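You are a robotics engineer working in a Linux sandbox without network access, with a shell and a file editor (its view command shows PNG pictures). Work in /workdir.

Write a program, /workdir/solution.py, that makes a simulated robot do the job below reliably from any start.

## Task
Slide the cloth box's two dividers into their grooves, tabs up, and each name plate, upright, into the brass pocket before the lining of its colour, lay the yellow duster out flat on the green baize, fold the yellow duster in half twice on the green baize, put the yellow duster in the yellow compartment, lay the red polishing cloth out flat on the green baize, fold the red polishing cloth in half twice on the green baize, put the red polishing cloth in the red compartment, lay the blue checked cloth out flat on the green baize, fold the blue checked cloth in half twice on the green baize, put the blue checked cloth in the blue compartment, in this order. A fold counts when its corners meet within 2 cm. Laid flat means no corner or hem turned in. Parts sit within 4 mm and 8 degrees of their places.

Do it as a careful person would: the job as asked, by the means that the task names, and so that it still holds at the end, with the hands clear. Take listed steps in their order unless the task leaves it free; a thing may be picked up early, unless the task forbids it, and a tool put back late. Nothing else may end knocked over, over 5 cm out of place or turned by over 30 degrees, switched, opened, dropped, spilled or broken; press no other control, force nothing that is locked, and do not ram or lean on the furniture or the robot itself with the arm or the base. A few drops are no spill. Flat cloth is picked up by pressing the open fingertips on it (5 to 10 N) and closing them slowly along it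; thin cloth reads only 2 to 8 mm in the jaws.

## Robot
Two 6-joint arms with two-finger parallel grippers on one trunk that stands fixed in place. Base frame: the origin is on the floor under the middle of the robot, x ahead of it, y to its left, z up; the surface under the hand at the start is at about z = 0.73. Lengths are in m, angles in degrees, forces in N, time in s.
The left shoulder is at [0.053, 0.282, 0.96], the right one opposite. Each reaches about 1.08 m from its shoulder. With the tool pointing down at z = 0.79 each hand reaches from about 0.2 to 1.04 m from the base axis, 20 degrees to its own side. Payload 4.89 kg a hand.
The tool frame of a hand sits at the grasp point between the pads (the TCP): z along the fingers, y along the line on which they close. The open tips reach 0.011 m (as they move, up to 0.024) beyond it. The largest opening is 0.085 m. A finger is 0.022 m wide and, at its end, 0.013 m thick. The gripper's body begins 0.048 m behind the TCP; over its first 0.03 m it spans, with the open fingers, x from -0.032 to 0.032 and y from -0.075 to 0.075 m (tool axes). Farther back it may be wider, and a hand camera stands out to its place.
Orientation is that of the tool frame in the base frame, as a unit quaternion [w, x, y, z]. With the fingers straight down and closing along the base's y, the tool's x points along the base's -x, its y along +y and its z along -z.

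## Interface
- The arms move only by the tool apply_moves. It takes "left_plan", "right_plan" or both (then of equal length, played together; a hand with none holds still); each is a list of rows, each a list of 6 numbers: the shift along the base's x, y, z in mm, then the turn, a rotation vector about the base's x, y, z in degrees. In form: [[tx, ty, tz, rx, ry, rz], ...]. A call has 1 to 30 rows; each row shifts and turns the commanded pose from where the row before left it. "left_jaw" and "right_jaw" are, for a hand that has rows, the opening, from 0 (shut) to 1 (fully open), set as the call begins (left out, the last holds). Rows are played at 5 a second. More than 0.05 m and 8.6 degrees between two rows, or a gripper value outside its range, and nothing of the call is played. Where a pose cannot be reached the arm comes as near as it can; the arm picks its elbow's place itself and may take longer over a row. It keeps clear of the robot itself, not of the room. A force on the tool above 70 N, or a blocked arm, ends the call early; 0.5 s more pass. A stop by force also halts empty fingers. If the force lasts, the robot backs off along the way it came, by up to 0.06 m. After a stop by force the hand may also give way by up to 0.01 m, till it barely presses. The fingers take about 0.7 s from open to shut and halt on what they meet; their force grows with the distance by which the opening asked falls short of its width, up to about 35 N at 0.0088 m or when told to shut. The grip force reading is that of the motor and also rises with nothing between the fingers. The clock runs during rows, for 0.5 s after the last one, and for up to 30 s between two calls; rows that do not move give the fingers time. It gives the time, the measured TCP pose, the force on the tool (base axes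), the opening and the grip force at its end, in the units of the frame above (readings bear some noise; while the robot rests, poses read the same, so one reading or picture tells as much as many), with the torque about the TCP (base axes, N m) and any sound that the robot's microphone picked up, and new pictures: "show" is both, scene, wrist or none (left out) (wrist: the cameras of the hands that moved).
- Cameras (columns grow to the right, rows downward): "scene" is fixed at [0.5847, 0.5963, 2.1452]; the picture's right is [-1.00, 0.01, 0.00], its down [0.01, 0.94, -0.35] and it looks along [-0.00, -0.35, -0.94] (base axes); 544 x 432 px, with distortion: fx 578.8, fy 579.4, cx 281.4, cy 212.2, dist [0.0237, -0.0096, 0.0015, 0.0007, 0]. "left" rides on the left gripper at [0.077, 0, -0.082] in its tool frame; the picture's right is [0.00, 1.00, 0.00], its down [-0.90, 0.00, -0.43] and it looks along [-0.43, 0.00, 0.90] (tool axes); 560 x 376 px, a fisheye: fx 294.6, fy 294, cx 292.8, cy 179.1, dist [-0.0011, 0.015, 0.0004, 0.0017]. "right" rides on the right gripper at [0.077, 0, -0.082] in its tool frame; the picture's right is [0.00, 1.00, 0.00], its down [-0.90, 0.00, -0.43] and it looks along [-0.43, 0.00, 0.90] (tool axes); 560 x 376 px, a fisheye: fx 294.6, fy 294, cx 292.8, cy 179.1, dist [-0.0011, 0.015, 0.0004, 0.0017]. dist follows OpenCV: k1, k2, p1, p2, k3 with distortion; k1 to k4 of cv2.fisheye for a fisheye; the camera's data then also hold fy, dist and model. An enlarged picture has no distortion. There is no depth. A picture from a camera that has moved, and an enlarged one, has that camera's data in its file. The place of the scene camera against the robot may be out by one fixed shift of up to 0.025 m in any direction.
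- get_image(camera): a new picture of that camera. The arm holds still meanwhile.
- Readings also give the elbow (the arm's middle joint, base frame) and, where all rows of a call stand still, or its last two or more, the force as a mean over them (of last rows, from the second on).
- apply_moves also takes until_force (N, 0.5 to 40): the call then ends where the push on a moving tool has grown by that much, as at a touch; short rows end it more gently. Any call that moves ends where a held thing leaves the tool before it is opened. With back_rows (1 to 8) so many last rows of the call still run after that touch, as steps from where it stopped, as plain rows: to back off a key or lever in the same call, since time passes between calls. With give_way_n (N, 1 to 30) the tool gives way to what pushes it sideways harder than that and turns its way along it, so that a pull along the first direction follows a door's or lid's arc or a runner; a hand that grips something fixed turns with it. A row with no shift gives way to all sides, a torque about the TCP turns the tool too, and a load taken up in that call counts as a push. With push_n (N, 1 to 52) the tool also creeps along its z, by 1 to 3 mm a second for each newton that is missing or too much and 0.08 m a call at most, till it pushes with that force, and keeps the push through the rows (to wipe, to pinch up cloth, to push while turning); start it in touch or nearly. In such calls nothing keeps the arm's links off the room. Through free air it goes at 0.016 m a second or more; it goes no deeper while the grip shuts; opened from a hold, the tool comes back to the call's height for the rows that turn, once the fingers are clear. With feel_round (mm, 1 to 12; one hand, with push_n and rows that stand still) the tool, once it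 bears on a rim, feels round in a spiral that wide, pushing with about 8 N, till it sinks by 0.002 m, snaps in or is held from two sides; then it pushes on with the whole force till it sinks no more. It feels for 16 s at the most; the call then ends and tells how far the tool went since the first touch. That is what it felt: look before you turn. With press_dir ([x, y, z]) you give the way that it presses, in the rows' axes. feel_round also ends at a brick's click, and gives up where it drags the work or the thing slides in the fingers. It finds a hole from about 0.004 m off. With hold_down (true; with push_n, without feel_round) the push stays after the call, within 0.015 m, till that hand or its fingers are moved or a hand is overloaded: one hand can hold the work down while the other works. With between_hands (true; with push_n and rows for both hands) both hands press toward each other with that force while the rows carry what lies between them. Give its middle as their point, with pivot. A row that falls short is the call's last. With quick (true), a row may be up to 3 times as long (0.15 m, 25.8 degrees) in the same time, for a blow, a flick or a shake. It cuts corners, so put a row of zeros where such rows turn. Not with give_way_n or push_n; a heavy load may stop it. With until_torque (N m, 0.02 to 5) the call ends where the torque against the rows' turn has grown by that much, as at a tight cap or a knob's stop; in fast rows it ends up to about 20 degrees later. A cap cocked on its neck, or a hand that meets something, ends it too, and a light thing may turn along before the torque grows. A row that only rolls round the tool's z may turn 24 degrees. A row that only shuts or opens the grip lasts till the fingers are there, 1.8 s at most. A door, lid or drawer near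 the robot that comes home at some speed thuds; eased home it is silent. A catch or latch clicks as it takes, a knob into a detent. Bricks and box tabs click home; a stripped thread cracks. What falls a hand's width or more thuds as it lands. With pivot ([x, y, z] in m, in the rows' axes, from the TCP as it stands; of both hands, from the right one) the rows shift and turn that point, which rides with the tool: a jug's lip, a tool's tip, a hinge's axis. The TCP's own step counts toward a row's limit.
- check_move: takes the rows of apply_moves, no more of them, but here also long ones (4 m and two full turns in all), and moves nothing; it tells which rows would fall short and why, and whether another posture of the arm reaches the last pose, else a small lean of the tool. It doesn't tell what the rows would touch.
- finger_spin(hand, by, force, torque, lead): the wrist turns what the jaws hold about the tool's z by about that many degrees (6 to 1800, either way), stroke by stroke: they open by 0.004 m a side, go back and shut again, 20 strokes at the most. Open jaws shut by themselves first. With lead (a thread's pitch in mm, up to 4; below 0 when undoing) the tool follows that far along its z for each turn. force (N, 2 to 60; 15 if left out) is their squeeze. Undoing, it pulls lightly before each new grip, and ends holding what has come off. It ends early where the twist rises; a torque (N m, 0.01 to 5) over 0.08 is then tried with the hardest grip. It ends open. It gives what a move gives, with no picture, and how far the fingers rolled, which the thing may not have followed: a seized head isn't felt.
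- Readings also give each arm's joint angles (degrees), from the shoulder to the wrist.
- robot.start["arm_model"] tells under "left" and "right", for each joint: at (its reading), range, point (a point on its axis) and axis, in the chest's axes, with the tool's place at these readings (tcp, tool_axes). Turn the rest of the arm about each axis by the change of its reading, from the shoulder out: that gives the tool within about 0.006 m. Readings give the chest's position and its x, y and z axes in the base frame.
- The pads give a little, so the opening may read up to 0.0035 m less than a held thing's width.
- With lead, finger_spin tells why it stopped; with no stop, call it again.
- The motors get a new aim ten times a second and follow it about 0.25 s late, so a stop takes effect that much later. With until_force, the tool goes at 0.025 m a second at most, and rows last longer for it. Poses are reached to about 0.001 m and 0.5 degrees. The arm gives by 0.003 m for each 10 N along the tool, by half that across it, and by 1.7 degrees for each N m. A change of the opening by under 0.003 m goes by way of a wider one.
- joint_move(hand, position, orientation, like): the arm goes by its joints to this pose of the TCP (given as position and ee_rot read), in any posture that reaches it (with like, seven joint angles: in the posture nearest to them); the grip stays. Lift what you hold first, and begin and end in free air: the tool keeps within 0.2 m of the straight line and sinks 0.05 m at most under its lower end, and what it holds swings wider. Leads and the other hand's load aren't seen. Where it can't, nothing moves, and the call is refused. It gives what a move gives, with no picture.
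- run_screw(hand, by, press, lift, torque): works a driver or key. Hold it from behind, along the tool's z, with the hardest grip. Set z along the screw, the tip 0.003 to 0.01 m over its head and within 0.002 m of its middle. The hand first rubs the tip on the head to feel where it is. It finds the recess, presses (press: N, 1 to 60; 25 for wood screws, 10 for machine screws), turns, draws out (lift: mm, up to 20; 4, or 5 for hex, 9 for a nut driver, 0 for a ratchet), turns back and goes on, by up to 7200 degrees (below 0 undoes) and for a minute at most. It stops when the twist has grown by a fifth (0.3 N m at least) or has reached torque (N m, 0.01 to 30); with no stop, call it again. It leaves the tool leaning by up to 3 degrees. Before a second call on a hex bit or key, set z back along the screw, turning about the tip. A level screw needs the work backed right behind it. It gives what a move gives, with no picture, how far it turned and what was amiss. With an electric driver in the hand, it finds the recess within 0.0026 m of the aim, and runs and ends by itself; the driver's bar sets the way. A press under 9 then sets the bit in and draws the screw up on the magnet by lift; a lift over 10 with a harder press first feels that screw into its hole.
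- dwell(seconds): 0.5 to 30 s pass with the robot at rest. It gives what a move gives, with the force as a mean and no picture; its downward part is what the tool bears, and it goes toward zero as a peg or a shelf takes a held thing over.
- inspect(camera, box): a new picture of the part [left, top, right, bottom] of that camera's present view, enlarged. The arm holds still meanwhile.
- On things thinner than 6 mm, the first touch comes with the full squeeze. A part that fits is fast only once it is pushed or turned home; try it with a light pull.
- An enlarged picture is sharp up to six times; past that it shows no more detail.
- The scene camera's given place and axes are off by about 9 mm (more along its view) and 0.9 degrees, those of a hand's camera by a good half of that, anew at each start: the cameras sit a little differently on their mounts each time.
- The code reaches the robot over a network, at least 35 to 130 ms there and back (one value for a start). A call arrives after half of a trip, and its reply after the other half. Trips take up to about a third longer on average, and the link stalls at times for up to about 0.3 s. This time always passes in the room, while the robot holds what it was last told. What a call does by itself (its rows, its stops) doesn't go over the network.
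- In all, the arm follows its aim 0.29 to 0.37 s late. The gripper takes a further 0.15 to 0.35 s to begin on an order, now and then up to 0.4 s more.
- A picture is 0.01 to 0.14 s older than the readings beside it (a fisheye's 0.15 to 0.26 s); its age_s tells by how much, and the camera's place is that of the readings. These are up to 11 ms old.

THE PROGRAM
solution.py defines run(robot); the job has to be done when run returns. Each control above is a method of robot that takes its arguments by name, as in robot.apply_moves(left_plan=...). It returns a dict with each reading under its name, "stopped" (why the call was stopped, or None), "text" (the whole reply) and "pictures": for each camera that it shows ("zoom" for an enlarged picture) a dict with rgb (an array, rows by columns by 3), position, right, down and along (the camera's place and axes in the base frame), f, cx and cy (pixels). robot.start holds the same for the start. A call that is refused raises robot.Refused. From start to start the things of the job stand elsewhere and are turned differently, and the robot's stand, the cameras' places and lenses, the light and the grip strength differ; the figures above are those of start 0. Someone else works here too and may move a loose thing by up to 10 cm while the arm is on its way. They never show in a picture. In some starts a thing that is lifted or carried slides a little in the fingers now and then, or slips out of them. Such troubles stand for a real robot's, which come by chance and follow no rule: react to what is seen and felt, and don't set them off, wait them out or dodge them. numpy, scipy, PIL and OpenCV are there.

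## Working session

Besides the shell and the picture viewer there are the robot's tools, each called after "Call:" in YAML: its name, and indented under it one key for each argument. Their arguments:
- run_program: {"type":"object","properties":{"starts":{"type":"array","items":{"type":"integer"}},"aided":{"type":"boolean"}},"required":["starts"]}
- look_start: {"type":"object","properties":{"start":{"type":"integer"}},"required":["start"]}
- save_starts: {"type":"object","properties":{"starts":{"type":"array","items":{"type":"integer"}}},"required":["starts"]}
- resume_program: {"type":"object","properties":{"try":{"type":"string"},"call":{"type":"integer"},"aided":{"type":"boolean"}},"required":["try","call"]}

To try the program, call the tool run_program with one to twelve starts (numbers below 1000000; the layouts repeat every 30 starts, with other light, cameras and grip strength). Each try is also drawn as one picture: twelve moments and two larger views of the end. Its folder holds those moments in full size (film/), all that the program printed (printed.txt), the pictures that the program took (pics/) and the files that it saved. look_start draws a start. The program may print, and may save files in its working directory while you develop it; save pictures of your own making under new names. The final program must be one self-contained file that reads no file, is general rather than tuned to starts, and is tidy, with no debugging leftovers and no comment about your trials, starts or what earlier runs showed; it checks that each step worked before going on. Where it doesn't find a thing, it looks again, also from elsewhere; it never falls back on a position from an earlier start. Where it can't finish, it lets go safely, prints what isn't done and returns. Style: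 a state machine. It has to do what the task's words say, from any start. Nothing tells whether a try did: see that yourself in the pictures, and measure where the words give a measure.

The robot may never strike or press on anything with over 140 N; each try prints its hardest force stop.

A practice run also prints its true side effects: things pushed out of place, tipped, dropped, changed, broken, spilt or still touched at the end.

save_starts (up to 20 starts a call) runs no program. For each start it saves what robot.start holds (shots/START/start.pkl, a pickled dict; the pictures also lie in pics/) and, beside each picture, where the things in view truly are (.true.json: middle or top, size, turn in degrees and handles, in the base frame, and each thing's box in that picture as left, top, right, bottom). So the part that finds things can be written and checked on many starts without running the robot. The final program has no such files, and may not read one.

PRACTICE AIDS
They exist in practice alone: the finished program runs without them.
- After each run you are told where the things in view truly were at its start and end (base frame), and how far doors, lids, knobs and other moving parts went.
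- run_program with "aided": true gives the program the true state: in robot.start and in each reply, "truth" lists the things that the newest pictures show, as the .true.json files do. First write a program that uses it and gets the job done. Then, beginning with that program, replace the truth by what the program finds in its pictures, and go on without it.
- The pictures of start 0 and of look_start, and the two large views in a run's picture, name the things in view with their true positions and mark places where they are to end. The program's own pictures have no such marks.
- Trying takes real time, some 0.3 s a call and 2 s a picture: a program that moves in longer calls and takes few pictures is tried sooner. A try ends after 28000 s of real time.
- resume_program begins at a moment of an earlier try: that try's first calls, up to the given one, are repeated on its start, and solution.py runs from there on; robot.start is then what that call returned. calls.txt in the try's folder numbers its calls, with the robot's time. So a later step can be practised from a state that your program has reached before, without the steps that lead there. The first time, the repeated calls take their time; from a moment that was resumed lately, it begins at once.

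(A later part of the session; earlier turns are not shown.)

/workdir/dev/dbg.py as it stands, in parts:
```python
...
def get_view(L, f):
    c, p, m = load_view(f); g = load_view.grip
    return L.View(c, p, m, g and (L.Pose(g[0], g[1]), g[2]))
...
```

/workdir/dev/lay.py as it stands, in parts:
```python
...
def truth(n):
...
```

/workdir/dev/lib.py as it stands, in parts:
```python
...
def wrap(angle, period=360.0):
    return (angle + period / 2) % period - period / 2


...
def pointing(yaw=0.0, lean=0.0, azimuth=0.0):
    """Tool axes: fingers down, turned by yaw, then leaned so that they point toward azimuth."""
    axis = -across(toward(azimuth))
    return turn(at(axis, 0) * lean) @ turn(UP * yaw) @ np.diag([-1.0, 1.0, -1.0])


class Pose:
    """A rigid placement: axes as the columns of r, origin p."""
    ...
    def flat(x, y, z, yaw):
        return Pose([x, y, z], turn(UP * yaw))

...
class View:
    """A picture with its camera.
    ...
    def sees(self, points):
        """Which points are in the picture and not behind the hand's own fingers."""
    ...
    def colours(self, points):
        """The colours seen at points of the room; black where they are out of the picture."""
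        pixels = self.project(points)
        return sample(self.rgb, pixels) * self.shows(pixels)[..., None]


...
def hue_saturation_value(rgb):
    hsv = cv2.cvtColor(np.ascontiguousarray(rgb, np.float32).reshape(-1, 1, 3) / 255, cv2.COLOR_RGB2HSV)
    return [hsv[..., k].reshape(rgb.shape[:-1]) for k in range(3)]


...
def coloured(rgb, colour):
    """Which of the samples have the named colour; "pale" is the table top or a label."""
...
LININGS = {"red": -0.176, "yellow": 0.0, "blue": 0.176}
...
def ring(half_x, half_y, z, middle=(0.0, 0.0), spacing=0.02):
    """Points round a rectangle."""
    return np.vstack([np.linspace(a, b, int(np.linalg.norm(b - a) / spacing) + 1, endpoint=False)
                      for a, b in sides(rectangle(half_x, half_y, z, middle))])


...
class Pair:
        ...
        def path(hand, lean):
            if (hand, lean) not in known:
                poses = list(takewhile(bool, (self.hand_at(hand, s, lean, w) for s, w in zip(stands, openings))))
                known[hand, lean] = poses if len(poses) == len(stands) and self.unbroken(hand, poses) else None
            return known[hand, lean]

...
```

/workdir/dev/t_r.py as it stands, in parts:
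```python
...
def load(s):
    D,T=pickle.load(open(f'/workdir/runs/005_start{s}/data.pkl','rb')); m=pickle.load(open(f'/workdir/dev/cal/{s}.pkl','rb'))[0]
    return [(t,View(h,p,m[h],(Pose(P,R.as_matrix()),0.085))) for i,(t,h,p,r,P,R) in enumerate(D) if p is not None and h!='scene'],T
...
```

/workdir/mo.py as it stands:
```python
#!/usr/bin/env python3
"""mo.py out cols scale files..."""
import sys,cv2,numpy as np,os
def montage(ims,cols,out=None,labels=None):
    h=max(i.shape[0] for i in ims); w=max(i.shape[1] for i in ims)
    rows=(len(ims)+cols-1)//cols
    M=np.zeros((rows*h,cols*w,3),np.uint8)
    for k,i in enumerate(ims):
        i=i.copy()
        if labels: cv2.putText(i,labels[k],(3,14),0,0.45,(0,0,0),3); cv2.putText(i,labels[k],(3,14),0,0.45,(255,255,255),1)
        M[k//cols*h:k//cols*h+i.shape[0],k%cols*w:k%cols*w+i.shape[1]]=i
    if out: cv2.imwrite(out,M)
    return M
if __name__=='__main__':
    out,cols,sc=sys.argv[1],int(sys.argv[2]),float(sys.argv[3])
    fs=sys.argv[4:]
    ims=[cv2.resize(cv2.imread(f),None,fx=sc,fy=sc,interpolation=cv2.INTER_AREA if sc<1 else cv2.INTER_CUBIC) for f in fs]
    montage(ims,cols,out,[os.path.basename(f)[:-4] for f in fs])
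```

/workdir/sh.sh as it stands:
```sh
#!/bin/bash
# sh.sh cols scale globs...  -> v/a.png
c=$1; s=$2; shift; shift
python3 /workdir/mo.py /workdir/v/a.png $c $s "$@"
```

```bash
cd /workdir && ./sh.sh 4 0.72 runs/024_start0/dbg/*gauge.jpg runs/024_start3/dbg/*gauge.jpg runs/024_start4/dbg/*gauge.jpg runs/024_start7/dbg/*gauge.jpg; grep -n "c8[5-9] \|c13[0-9] " runs/024_start3/log.txt | cut -c1-250
```

```text
127:[c85 t132 r134]   mv  R8 [ 0.4499 -0.5202  0.981 ] F[0.8, 0.7, 0.3] T[0.0, -0.01, -0.01] w85.1 errr[ 1.4 -5.2  0.8] {'quick': True} 
128:[c86 t136 r136]   mv  L16 [0.6435 0.2745 0.8898] F[0.46, 0.0, -0.21] T[-0.01, -0.01, -0.01] w4.0 errl[-2.1 -1.5  1.6]  
129:[c87 t136 r138]   look left
130:[c87 t136 r138] fit cloth box True [0.1961 3.0988 0.0261] 101.0 155.0 [0.7477 0.2759 0.7302] -90.05530913162336 ('off', [2.7, -0.1, 0.2], -0.1, 0)
131:[c88 t138 r139]   mv  L6 [0.6527 0.2763 0.8326] F[-9.12, 0.92, 35.06] T[-0.01, 0.46, 0.01] w4.0 errl[ 4.   0.5 15.4]  
132:[c88 t138 r139] TROUBLE yellow name plate the left hand did not get where it was sent
133:[c89 t138 r140]   look scene
190:[c130 t206 r204]   mv  L1 [0.6409 0.0927 0.8115] F[-0.3, 0.1, -1.1] T[0.0, -0.05, -0.01] w4.0 errl[-1.   0.5 -0.9]  
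191:[c131 t206 r205]   look left
192:[c132 t207 r207]   mv  L4 [0.6416 0.093  0.8042] F[1.6, -0.2, 1.7] T[0.01, -0.05, 0.0] w4.0 {'until_force': 5} ["stopped in row 4 (left hand): the force on the tool changed by as much as was asked; the commanded pose now lies on the row's line, a
193:[c132 t207 r207] lowered blue name plate 0.01 [-0.0003  0.0008  0.0158]
194:[c133 t225 r226]   mv  L2 [0.6416 0.0925 0.804 ] F[-0.1, 0.46, 7.71] T[0.02, -0.19, -0.19] w4.0 {'push_n': 8, 'feel_round': 4, 'press_dir': [0, 0, -1]} ['the left tool went since the first touch: [0.0, -0.0004, -0.0001]']
195:[c133 t225 r226] felt blue name plate [-0.0003  0.0003  0.0156]  114.8, 89.9, -33.6]
201:[c134 t225 r228]   look left
202:[c135 t226 r230]   mv  L4 [0.642  0.0935 0.8408] F[-0.5, -1.0, 0.6] T[0.0, 0.03, -0.02] w4.0  
203:[c136 t230 r234]   mv  L14 [0.456  0.2906 0.8377] F[-2.0, -0.5, 31.1] T[-0.02, 0.11, -0.03] w4.0 errl[ 0.8  0.1 11.3]  
204:[c137 t232 r237]   mv  R10 [0.4631 0.0967 0.9104] F[0.63, 1.94, 0.22] T[-0.01, -0.01, -0.01] w85.1 errr[-1.4  1.6 -0.5] {'quick': True} 
205:[c138 t232 r238]   look right
206:[c139 t232 r240]   look right
207:[c139 t232 r240] gauge [ 0.89   -4.4857  0.6746 -4.305 ] [ 0.  0.  0.  1. 54. 40.] [ 3. 59. 74.  3. 60. 52.] ('off', [-1.8, -0.3, -2.9], -0.2, 0)
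208:[c139 t232 r240] TROUBLE blue name plate the blue name plate was not made out in the hand
```

View /workdir/v/a.png

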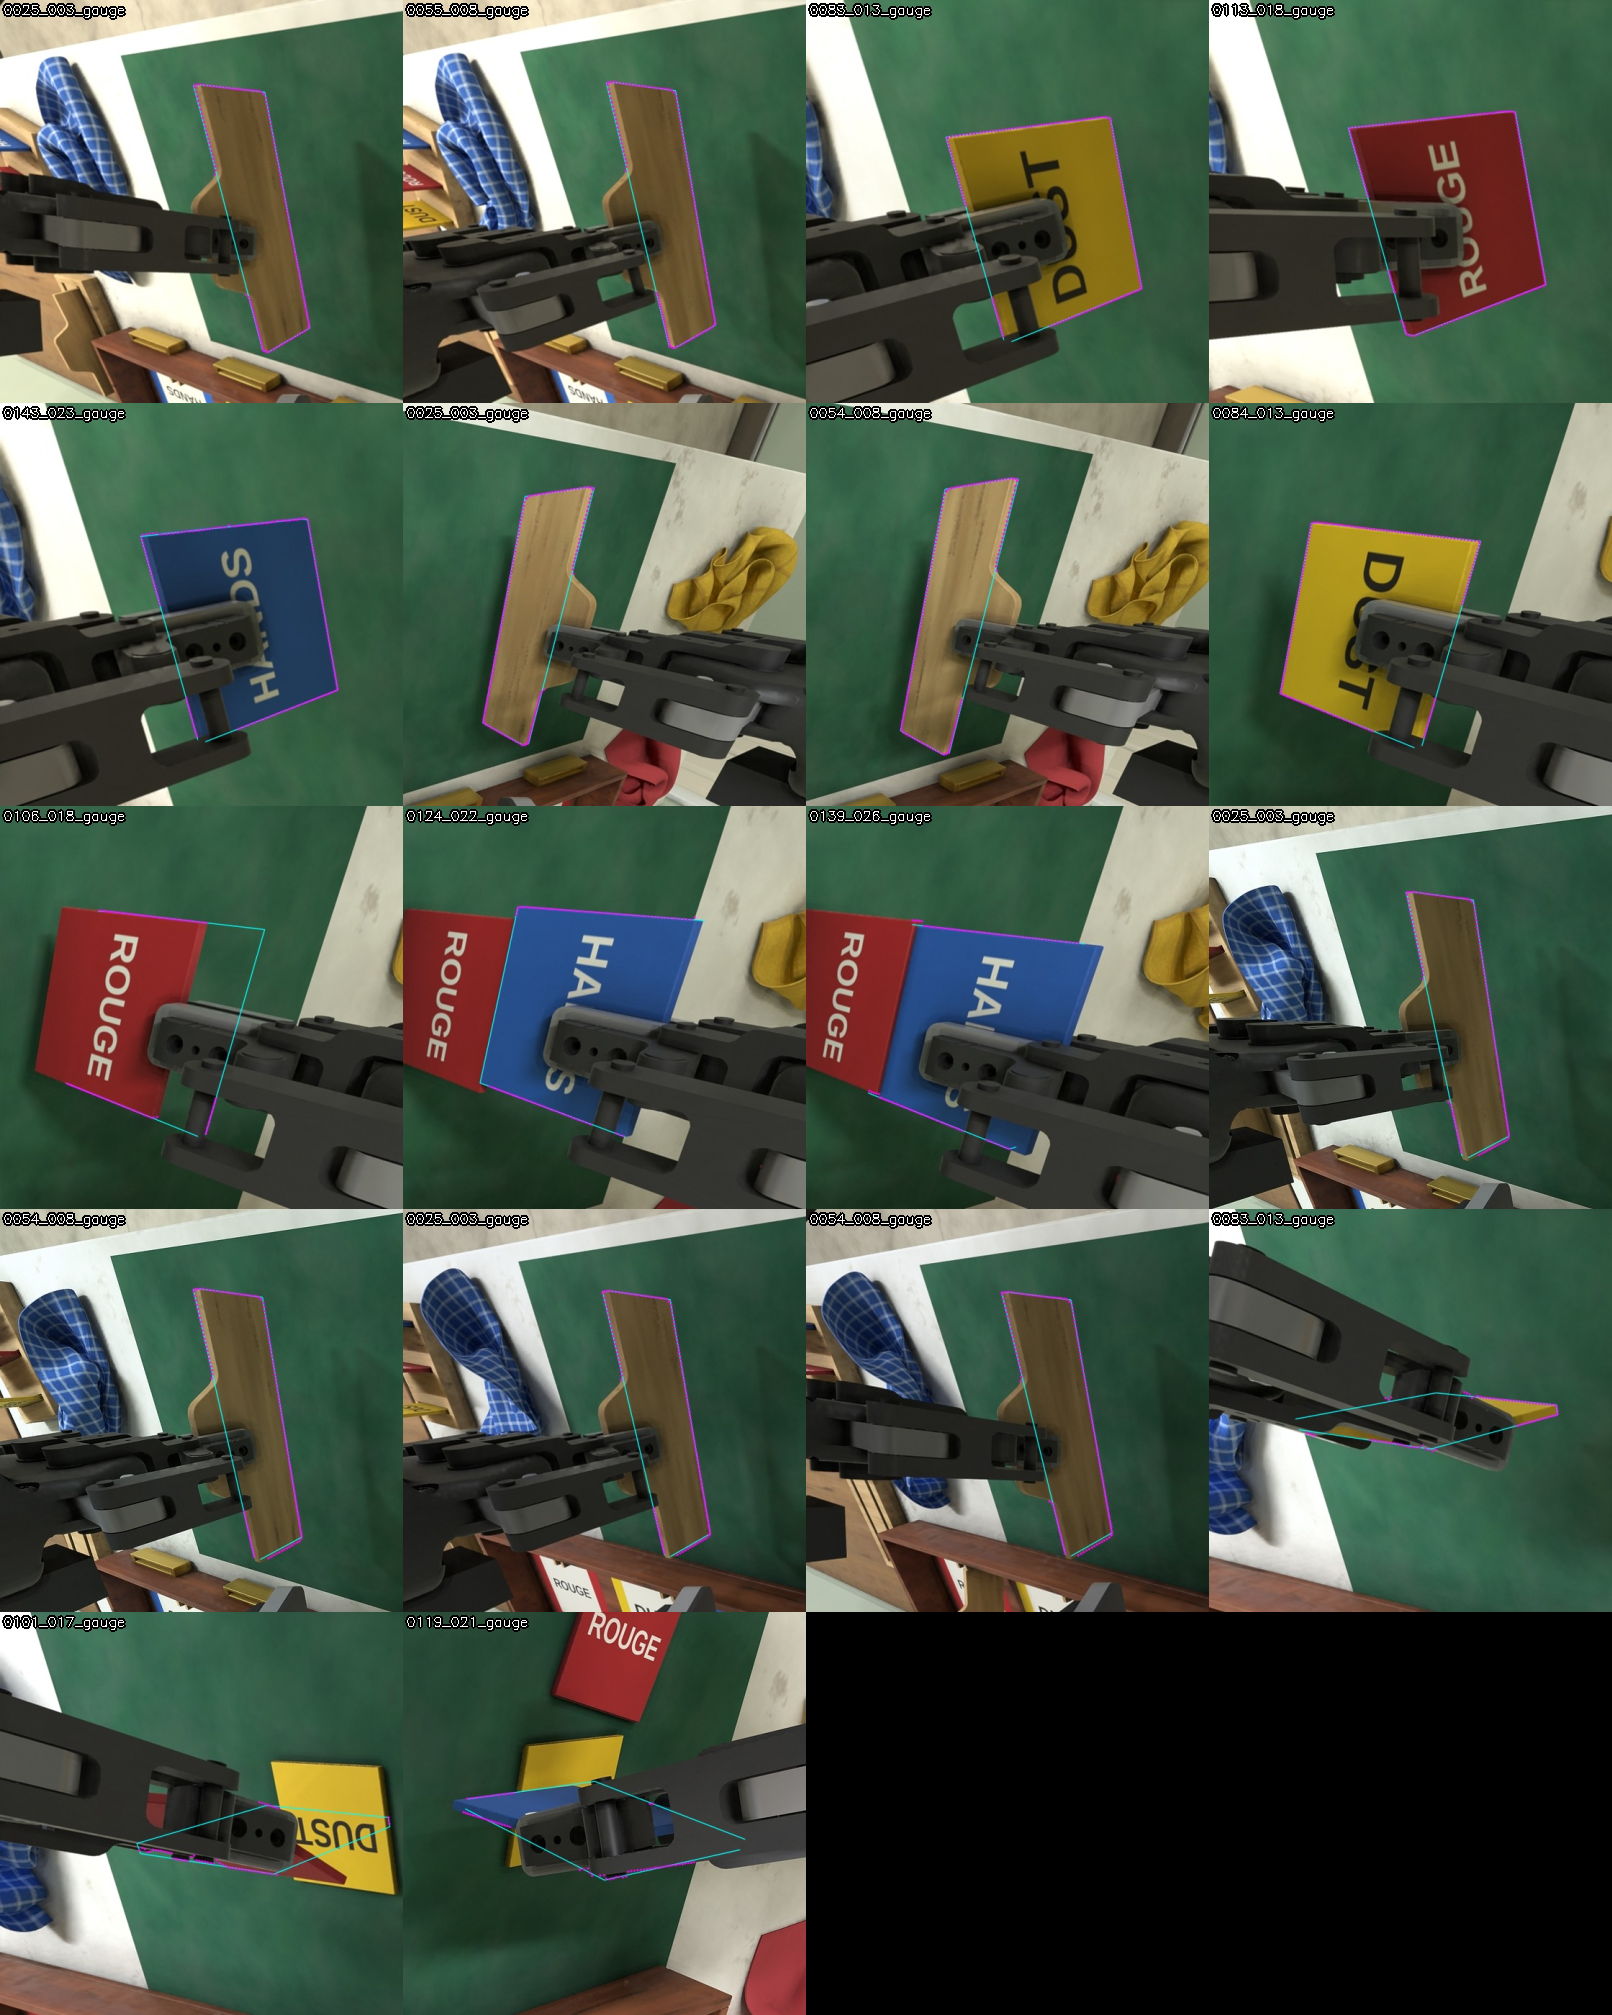

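```bash
cd /workdir && cat dev/fake.py dev/lay.py | head -50; cat > dev/t_oak.py <<'E'
import sys,glob,pickle; sys.path[:0]=['/workdir/dev','/workdir']
from fake import *; import lib as L; from dbg import get_view
import numpy as np
for s in (0,1,2,3,4,5,6,7,8,9,19,26):
    T=truth(s); fs=sorted(glob.glob(f'/workdir/runs/023_start{s}/views/*.pkl'))[:14]
    vs=[get_view(L,f) for f in fs]
    for cam in ('left','right'):
        oak=[];pale=[]
        for v in vs:
            if v.camera!=cam or v.model!='fisheye': continue
            for k in ('slotted block','plate block'):
                if k not in T: continue
                t=T[k]; P=L.Pose.flat(*t['centre'][:2],0.73,t['yaw'])(L.ring(t['size'][0]/2-0.005,t['size'][1]/2-0.005,0.02,spacing=0.005)); oak.append(v.colours(P)[v.sees(P)])
            b=T['green baize']['top']; P=L.Pose(b)(L.ring(0.158,0.183,0,spacing=0.005)); pale.append(v.colours(P)[v.sees(P)])
        if not oak: continue
        oak=np.vstack(oak); pale=np.vstack(pale)
        if len(oak)<20 or len(pale)<20: continue
        w=np.median(pale[L.coloured(pale,'pale')],axis=0); g=w.mean()/w
        out=[]
        for o in (oak,oak*g):
            h,sa,va=L.hue_saturation_value(o); m=(abs(h-35)<25)&(sa>0.15)
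            out.append(f"h{np.percentile(h[m],[5,50,95]).round()} s{np.percentile(sa[m],[5,50,95]).round(2)}")
        print(s,cam,w.round(),*out)
E
python3 dev/t_oak.py
```

```text
"""a kinematic stand-in for dry runs: perfect arms, flat painted world"""
import sys; sys.path.insert(0,'/workdir/dev')
import lib as L; from lib import *; from dbg import _S; _S['off']=True
import pickle; from lay import truth
RGB={'yellow':(200,160,40),'red':(170,50,55),'blue':(50,90,170),'green':(45,95,65)}
class Fake:
    class Refused(Exception): pass
    def __init__(s,n):
        s.start=pickle.load(open(f'/workdir/shots/{n}/start.pkl','rb')); s.r=dict(s.start); s.T=truth(n); s.polys=[]; s.t=0; s.calls=0
        s.P={h:Pose(s.r[h+'_position'],pointing()) for h in HANDS}; s.w={h:0.085 for h in HANDS}
        s.cam={h:s.P[h].inverse()*View(h,s.start['pictures'][h]).given for h in HANDS}; s.trace=[]
    def apply_moves(s,**k):
        stopped=None
        for h in HANDS:
            rows=k.get(h+'_plan',[]); assert len(rows)<=30
            if 'until_force' in k and rows: rows=rows[:2]; stopped='touch'
            for r in rows:
                lim=3 if k.get('quick') else 1; assert np.linalg.norm(r[:3])<=50*lim+1e-6 and np.linalg.norm(r[3:])<=8.6*lim+1e-6,r
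                s.P[h]=Pose(s.P[h].p+np.array(r[:3])/1000,turn(r[3:])@s.P[h].r)
            if h+'_jaw' in k: assert rows; s.w[h]=max(k[h+'_jaw']*0.085,0.003)
            x,y,z,w=Rotation.from_matrix(s.P[h].r).as_quat()
            s.r.update({h+'_position':s.P[h].p.tolist(),h+'_ee_rot':[w,x,y,z],h+'_opening':s.w[h],h+'_contact_force':[0,0,7 if 'push_n' in k else 0]})
        s.t+=0.7+0.2*max(len(k.get(h+'_plan',[])) for h in HANDS); s.calls+=1; s.r.update(stopped=stopped,t=s.t,text=''); s.trace.append(dict(s.P)); return dict(s.r)
    def check_move(s,**k): return {'text':'every row is in reach'}
    def get_image(s,camera):
        p=dict(s.start['pictures'][camera]); c=s.P[camera]*s.cam[camera]
        p.update(position=c.p,right=c.r[:,0],down=c.r[:,1],along=c.r[:,2]); v=View(camera,p); im=np.full((376,560,3),190,np.uint8)
        b=np.array(s.T['green baize']['top'][:2])
        for col,poly in [('green',rectangle(*BAIZE_HALF,0,b))]+s.polys:
            pts=np.vstack([np.linspace(at(a,0.732),at(b,0.732),30) for a,b in sides(poly)]); cv2.fillPoly(im,[np.round(v.project(pts)*16).astype(np.int32)],RGB[col],cv2.LINE_AA,4)
        p['rgb']=im; return {'pictures':{camera:p}}
def make(n):
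    R=Fake(n); body=Body(R); table=Table(body); T=R.T; table.middle=np.array(T['green baize']['top'][:2]); table.level=0.73; table.near=table.middle[0]-0.1675; body.wall=table.near+0.53
    c=np.array(T['yellow compartment']['top']); box=Pose.flat(c[0],c[1],table.level,T['cloth box']['yaw'])
    B=lambda P,x,y,hx,hy,h:(P*Pose([x,y,0]),np.array([hx,hy,h]))
    body.obstacles['box']=[B(box,0,0,0.269,0.0955,0.05)]+[B(box,x,-0.1,0.0435,0.0095,0.026) for x in (-0.176,0,0.176)]+[B(box,x,-0.0965,0.035,0.008,0.07) for x in (-0.176,0,0.176)]
    return body,table,T
import json,glob,numpy as np,pickle
def truth(n):
    T={}
    for f in glob.glob(f'/workdir/shots/{n}/**/*.true.json',recursive=True):
        d=json.load(open(f)); d=d if isinstance(d,list) else d.get('things',d)
        for t in d:
            k=t['name']; p=t.get('middle',t.get('top',t.get('centre')))
            if k=='divider':
                T.setdefault(k,[])
                if not any(np.allclose(p,q['centre']) for q in T[k]): T[k].append(t)
            else: T[k]=t
    return T
if __name__=='__main__':
0 left [189. 183. 162.] h[20. 35. 37.] s[0.38 0.51 0.72] h[16. 33. 35.] s[0.28 0.43 0.68]
0 right [161. 155. 138.] h[32. 35. 37.] s[0.42 0.48 0.66] h[31. 34. 36.] s[0.32 0.39 0.6 ]
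1 left [161. 159. 147.] h[32. 34. 36.] s[0.32 0.36 0.58] h[28. 32. 34.] s[0.26 0.3  0.54]
1 right [157. 157. 146.] h[33. 36. 38.] s[0.35 0.42 0.57] h[30. 33. 36.] s[0.3  0.37 0.54]
2 left [154. 147. 133.] h[31. 33. 35.] s[0.38 0.47 0.71] h[30. 33. 34.] s[0.28 0.38 0.66]
2 right [165. 152. 130.] h[30. 32. 34.] s[0.46 0.51 0.68] h[31. 33. 35.] s[0.31 0.38 0.6 ]
3 left [176. 171. 151.] h[33. 35. 37.] s[0.41 0.53 0.65] h[32. 35. 36.] s[0.32 0.46 0.59]
3 right [167. 167. 150.] h[34. 36. 39.] s[0.41 0.48 0.63] h[31. 34. 36.] s[0.34 0.42 0.58]
4 left [186. 192. 179.] h[36. 39. 42.] s[0.23 0.4  0.57] h[27. 34. 36.] s[0.2  0.38 0.55]
4 right [176. 177. 163.] h[35. 38. 40.] s[0.37 0.42 0.57] h[31. 34. 36.] s[0.32 0.37 0.54]
5 left [164. 160. 139.] h[34. 36. 38.] s[0.33 0.48 0.7 ] h[29. 33. 36.] s[0.21 0.39 0.64]
5 right [158. 156. 143.] h[33. 36. 38.] s[0.38 0.44 0.62] h[31. 33. 36.] s[0.32 0.38 0.58]
6 left [181. 178. 164.] h[21. 34. 37.] s[0.25 0.44 0.72] h[17. 32. 37.] s[0.24 0.39 0.69]
6 right [171. 163. 145.] h[31. 34. 36.] s[0.39 0.46 0.67] h[30. 33. 35.] s[0.28 0.36 0.61]
7 left [162. 162. 153.] h[29. 35. 37.] s[0.31 0.42 0.62] h[27. 33. 35.] s[0.28 0.39 0.6 ]
7 right [158. 155. 142.] h[32. 34. 36.] s[0.39 0.45 0.64] h[30. 33. 35.] s[0.32 0.38 0.6 ]
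8 left [176. 168. 147.] h[28. 35. 36.] s[0.4  0.53 0.66] h[26. 34. 36.] s[0.28 0.44 0.59]
8 right [141. 137. 122.] h[34. 36. 38.] s[0.42 0.48 0.65] h[32. 34. 37.] s[0.32 0.39 0.6 ]
9 left [185. 186. 172.] h[19. 36. 41.] s[0.26 0.43 0.68] h[16. 33. 35.] s[0.22 0.39 0.66]
9 right [161. 163. 147.] h[35. 37. 39.] s[0.37 0.45 0.65] h[30. 33. 35.] s[0.31 0.4  0.61]
19 left [203. 187. 151.] h[18. 33. 42.] s[0.29 0.53 0.72] h[12. 32. 38.] s[0.2  0.43 0.63]
19 right [162. 155. 133.] h[33. 36. 37.] s[0.44 0.49 0.66] h[32. 34. 37.] s[0.32 0.38 0.59]
26 left [174. 167. 148.] h[33. 35. 36.] s[0.4  0.49 0.72] h[32. 34. 36.] s[0.3  0.4  0.67]
26 right [172. 165. 143.] h[33. 35. 37.] s[0.44 0.48 0.66] h[32. 34. 36.] s[0.32 0.38 0.6 ]
```

```bash
cd /workdir && python3 - <<'E'
import sys,glob; sys.path[:0]=['dev','.']
import lib as L, numpy as np, cv2
from dbg import get_view
from mo import montage
ims=[]
for f in sorted(glob.glob('runs/024_start4/views/*.pkl'))[:8]:
    v=get_view(L,f); im=v.rgb.astype(np.uint8).copy()
    if len(ims) in (3,7): 
        m=L.coloured(v.rgb,'oak'); im[m]=(im[m]*0.5+np.array([128,0,128])).astype(np.uint8)
    ims.append(im[...,::-1])
ims+= [cv2.imread(f) for f in sorted(glob.glob('runs/024_start0/dbg/*mouth.jpg'))[:3]+sorted(glob.glob('runs/024_start7/dbg/*over.jpg'))[-1:]]
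montage(ims,3,'v/a.png')
E
```

```text
(no output)
```

View /workdir/v/a.png

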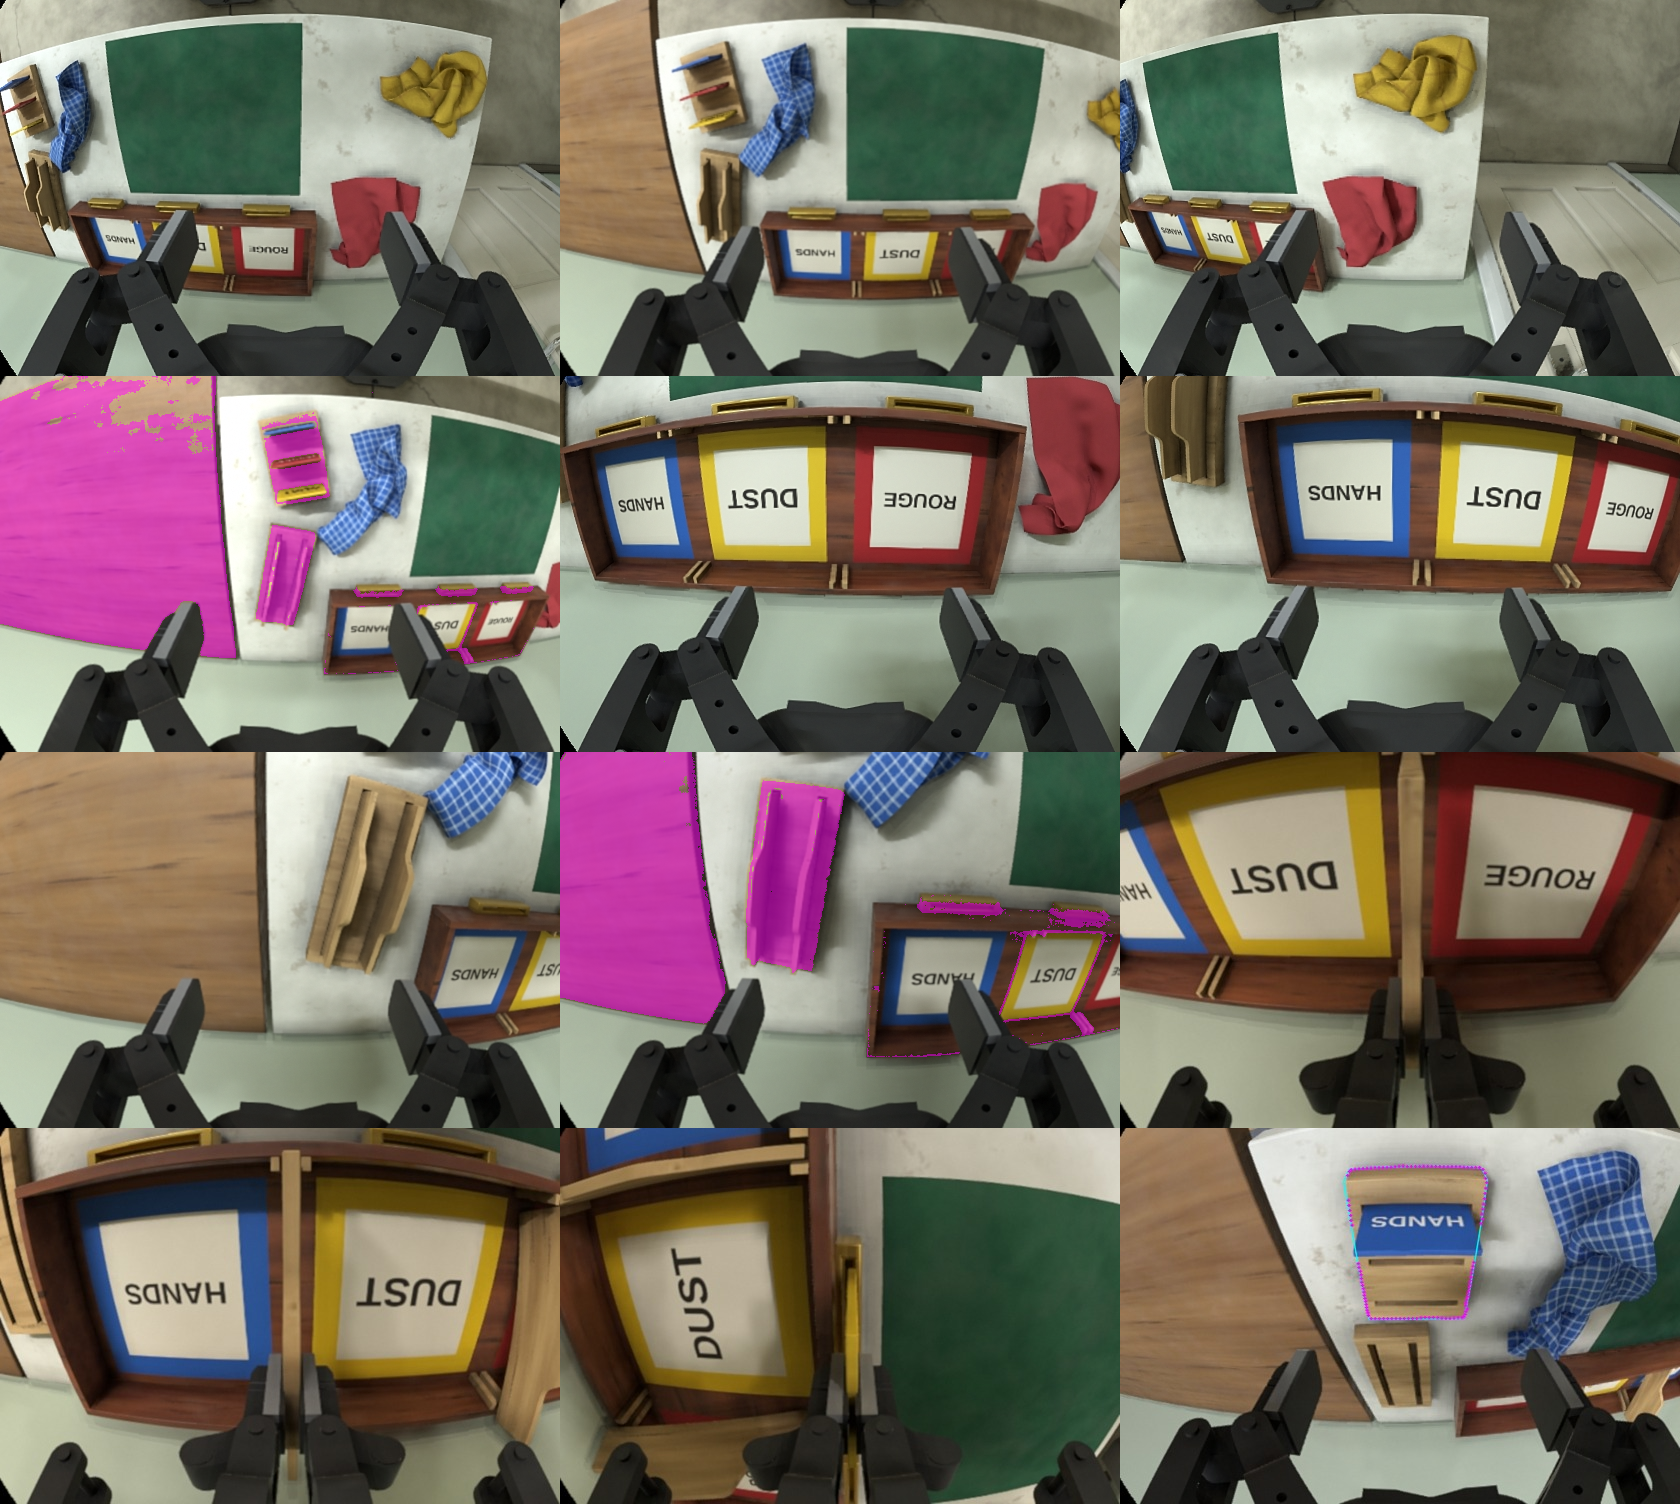

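```bash
cd /workdir && cat > dev/t_col.py <<'E'
import sys,glob,pickle; sys.path[:0]=['/workdir/dev','/workdir']
from fake import *; import lib as L; from dbg import get_view
import numpy as np, collections
S=collections.defaultdict(list)
def sets(s):
    st=pickle.load(open(f'/workdir/shots/{s}/start.pkl','rb'))
    for cam in ('left','right'):
        vs=[L.View(cam,st['pictures'][cam],grip=(L.Pose(st[cam+'_position'],L.pointing()),0.085))]
        vs+=[v for v in (get_view(L,f) for r in ('023','024') for f in sorted(glob.glob(f'/workdir/runs/{r}_start{s}/views/*.pkl'))[:8]) if v.camera==cam and v.model=='fisheye']
        yield cam,vs
for s in range(40):
    T=truth(s); b=T['green baize']['top']; c=T['yellow compartment']['top']; box=L.Pose.flat(c[0],c[1],0.73,T['cloth box']['yaw'])
    P={'table':L.Pose(b)(L.ring(0.16,0.187,0,spacing=0.005)),'green':L.Pose(b)(L.ring(0.12,0.14,0,spacing=0.005))}
    P['oak']=np.vstack([L.Pose.flat(*T[k]['centre'][:2],0.73,T[k]['yaw'])(L.ring(T[k]['size'][0]/2-0.007,T[k]['size'][1]/2-0.007,0.02,spacing=0.005)) for k in ('slotted block','plate block') if k in T])
    P['mahogany']=box(np.vstack([np.linspace([x,-0.05,0.006],[x,0.07,0.006],30) for x in (-0.088,0.088)]+[L.ring(0.265,0.0915,0.05,spacing=0.005)]))
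    for col,x in L.LININGS.items(): P['lining '+col]=box(L.ring(0.064,0.068,0.006,(x,0),0.004)); 
    P['label']=box(np.vstack([L.ring(0.04,0.04,0.006,(x,0),0.005) for x in L.LININGS.values()]))
    P['brass']=box(np.vstack([np.linspace([x-0.035,-0.1095,0.015],[x+0.035,-0.1095,0.015],30) for x in L.LININGS.values()]))
    for k in ('yellow duster','red polishing cloth','blue checked cloth'):
        if k in T: P[k]=np.array(T[k]['centre'])+np.c_[np.random.default_rng(0).uniform(-0.025,0.025,(300,2)),np.zeros(300)]
    for cam,vs in sets(s):
        C={k:np.vstack([v.colours(p)[v.sees(p)] for v in vs]) for k,p in P.items()}
        pale=C['table'][L.coloured(C['table'],'pale')]
        if len(pale)<30: continue
        w=np.median(pale,axis=0); g=w.mean()/w; S['white'].append([w[0]/w[1],w[2]/w[1]])
        for k,o in C.items():
            if len(o)<40: continue
            row=[]
            for oo in (o,o*g):
                h,sa,va=L.hue_saturation_value(oo); m=np.median(L.wrap(h-60))+60; h=m+L.wrap(h-m); ok=abs(h-m)<(25 if k not in('table','label') else 400)
                row+=[*np.percentile(h[ok],[10,50,90]),*np.percentile(sa[ok],[10,50,90])]
            S[k].append(row)
print('white',np.percentile(S.pop('white'),[0,50,100],axis=0).T)
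for k,r in S.items():
    r=np.array(r); f=lambda r:f"h {np.percentile(r[:,0],5):.0f} [{np.percentile(r[:,1],3):.0f} {np.median(r[:,1]):.0f} {np.percentile(r[:,1],97):.0f}] {np.percentile(r[:,2],95):.0f}  s {np.percentile(r[:,3],5):.2f} [{np.percentile(r[:,4],3):.2f} {np.median(r[:,4]):.2f} {np.percentile(r[:,4],97):.2f}] {np.percentile(r[:,5],95):.2f}"
    print(f"{k:20s}{len(r):3d} raw {f(r[:,:6]):62s} WB {f(r[:,6:])}")
E
python3 dev/t_col.py
```

```text
white [[0.9162 1.0226 1.1167]
 [0.8122 0.8932 1.0098]]
table                80 raw h 19 [35 49 89] 215  s 0.04 [0.06 0.14 0.30] 0.70              WB h -136 [-33 65 223] 272  s 0.00 [0.01 0.02 0.31] 0.68
green                80 raw h 123 [128 140 148] 149  s 0.35 [0.38 0.43 0.46] 0.50          WB h 146 [149 153 156] 157  s 0.38 [0.42 0.45 0.46] 0.50
oak                  55 raw h 22 [32 35 38] 47  s 0.18 [0.40 0.47 0.55] 0.79               WB h 18 [30 33 35] 46  s 0.13 [0.34 0.40 0.48] 0.77
mahogany             79 raw h 13 [18 20 29] 43  s 0.17 [0.46 0.55 0.61] 0.75               WB h 3 [14 16 23] 40  s 0.08 [0.38 0.48 0.54] 0.70
lining red           61 raw h -1 [-1 3 19] 25  s 0.27 [0.51 0.72 0.78] 0.81                WB h -4 [-2 -0 17] 20  s 0.17 [0.46 0.71 0.74] 0.78
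lining yellow        62 raw h 18 [20 46 49] 49  s 0.33 [0.53 0.79 0.86] 0.88               WB h 15 [16 47 49] 49  s 0.24 [0.49 0.78 0.83] 0.86
lining blue          76 raw h 11 [18 218 220] 228  s 0.14 [0.18 0.64 0.73] 0.74            WB h 10 [13 221 223] 233  s 0.25 [0.39 0.70 0.76] 0.76
label                76 raw h 34 [36 44 63] 158  s 0.07 [0.09 0.15 0.26] 0.35              WB h -134 [-47 29 51] 122  s 0.01 [0.02 0.04 0.09] 0.32
brass                71 raw h 37 [37 42 53] 60  s 0.13 [0.15 0.55 0.69] 0.73               WB h 26 [30 42 48] 57  s 0.02 [0.04 0.49 0.63] 0.68
yellow duster        42 raw h 38 [40 43 46] 47  s 0.68 [0.71 0.75 0.82] 0.95               WB h 39 [41 44 45] 46  s 0.66 [0.70 0.72 0.80] 0.94
red polishing cloth  58 raw h -4 [-3 -1 2] 3  s 0.61 [0.63 0.65 0.69] 0.80                 WB h -6 [-6 -5 -3] -1  s 0.60 [0.62 0.64 0.66] 0.78
blue checked cloth   59 raw h 214 [215 219 221] 223  s 0.31 [0.40 0.49 0.55] 0.72          WB h 218 [219 222 224] 226  s 0.39 [0.51 0.55 0.60] 0.75
```

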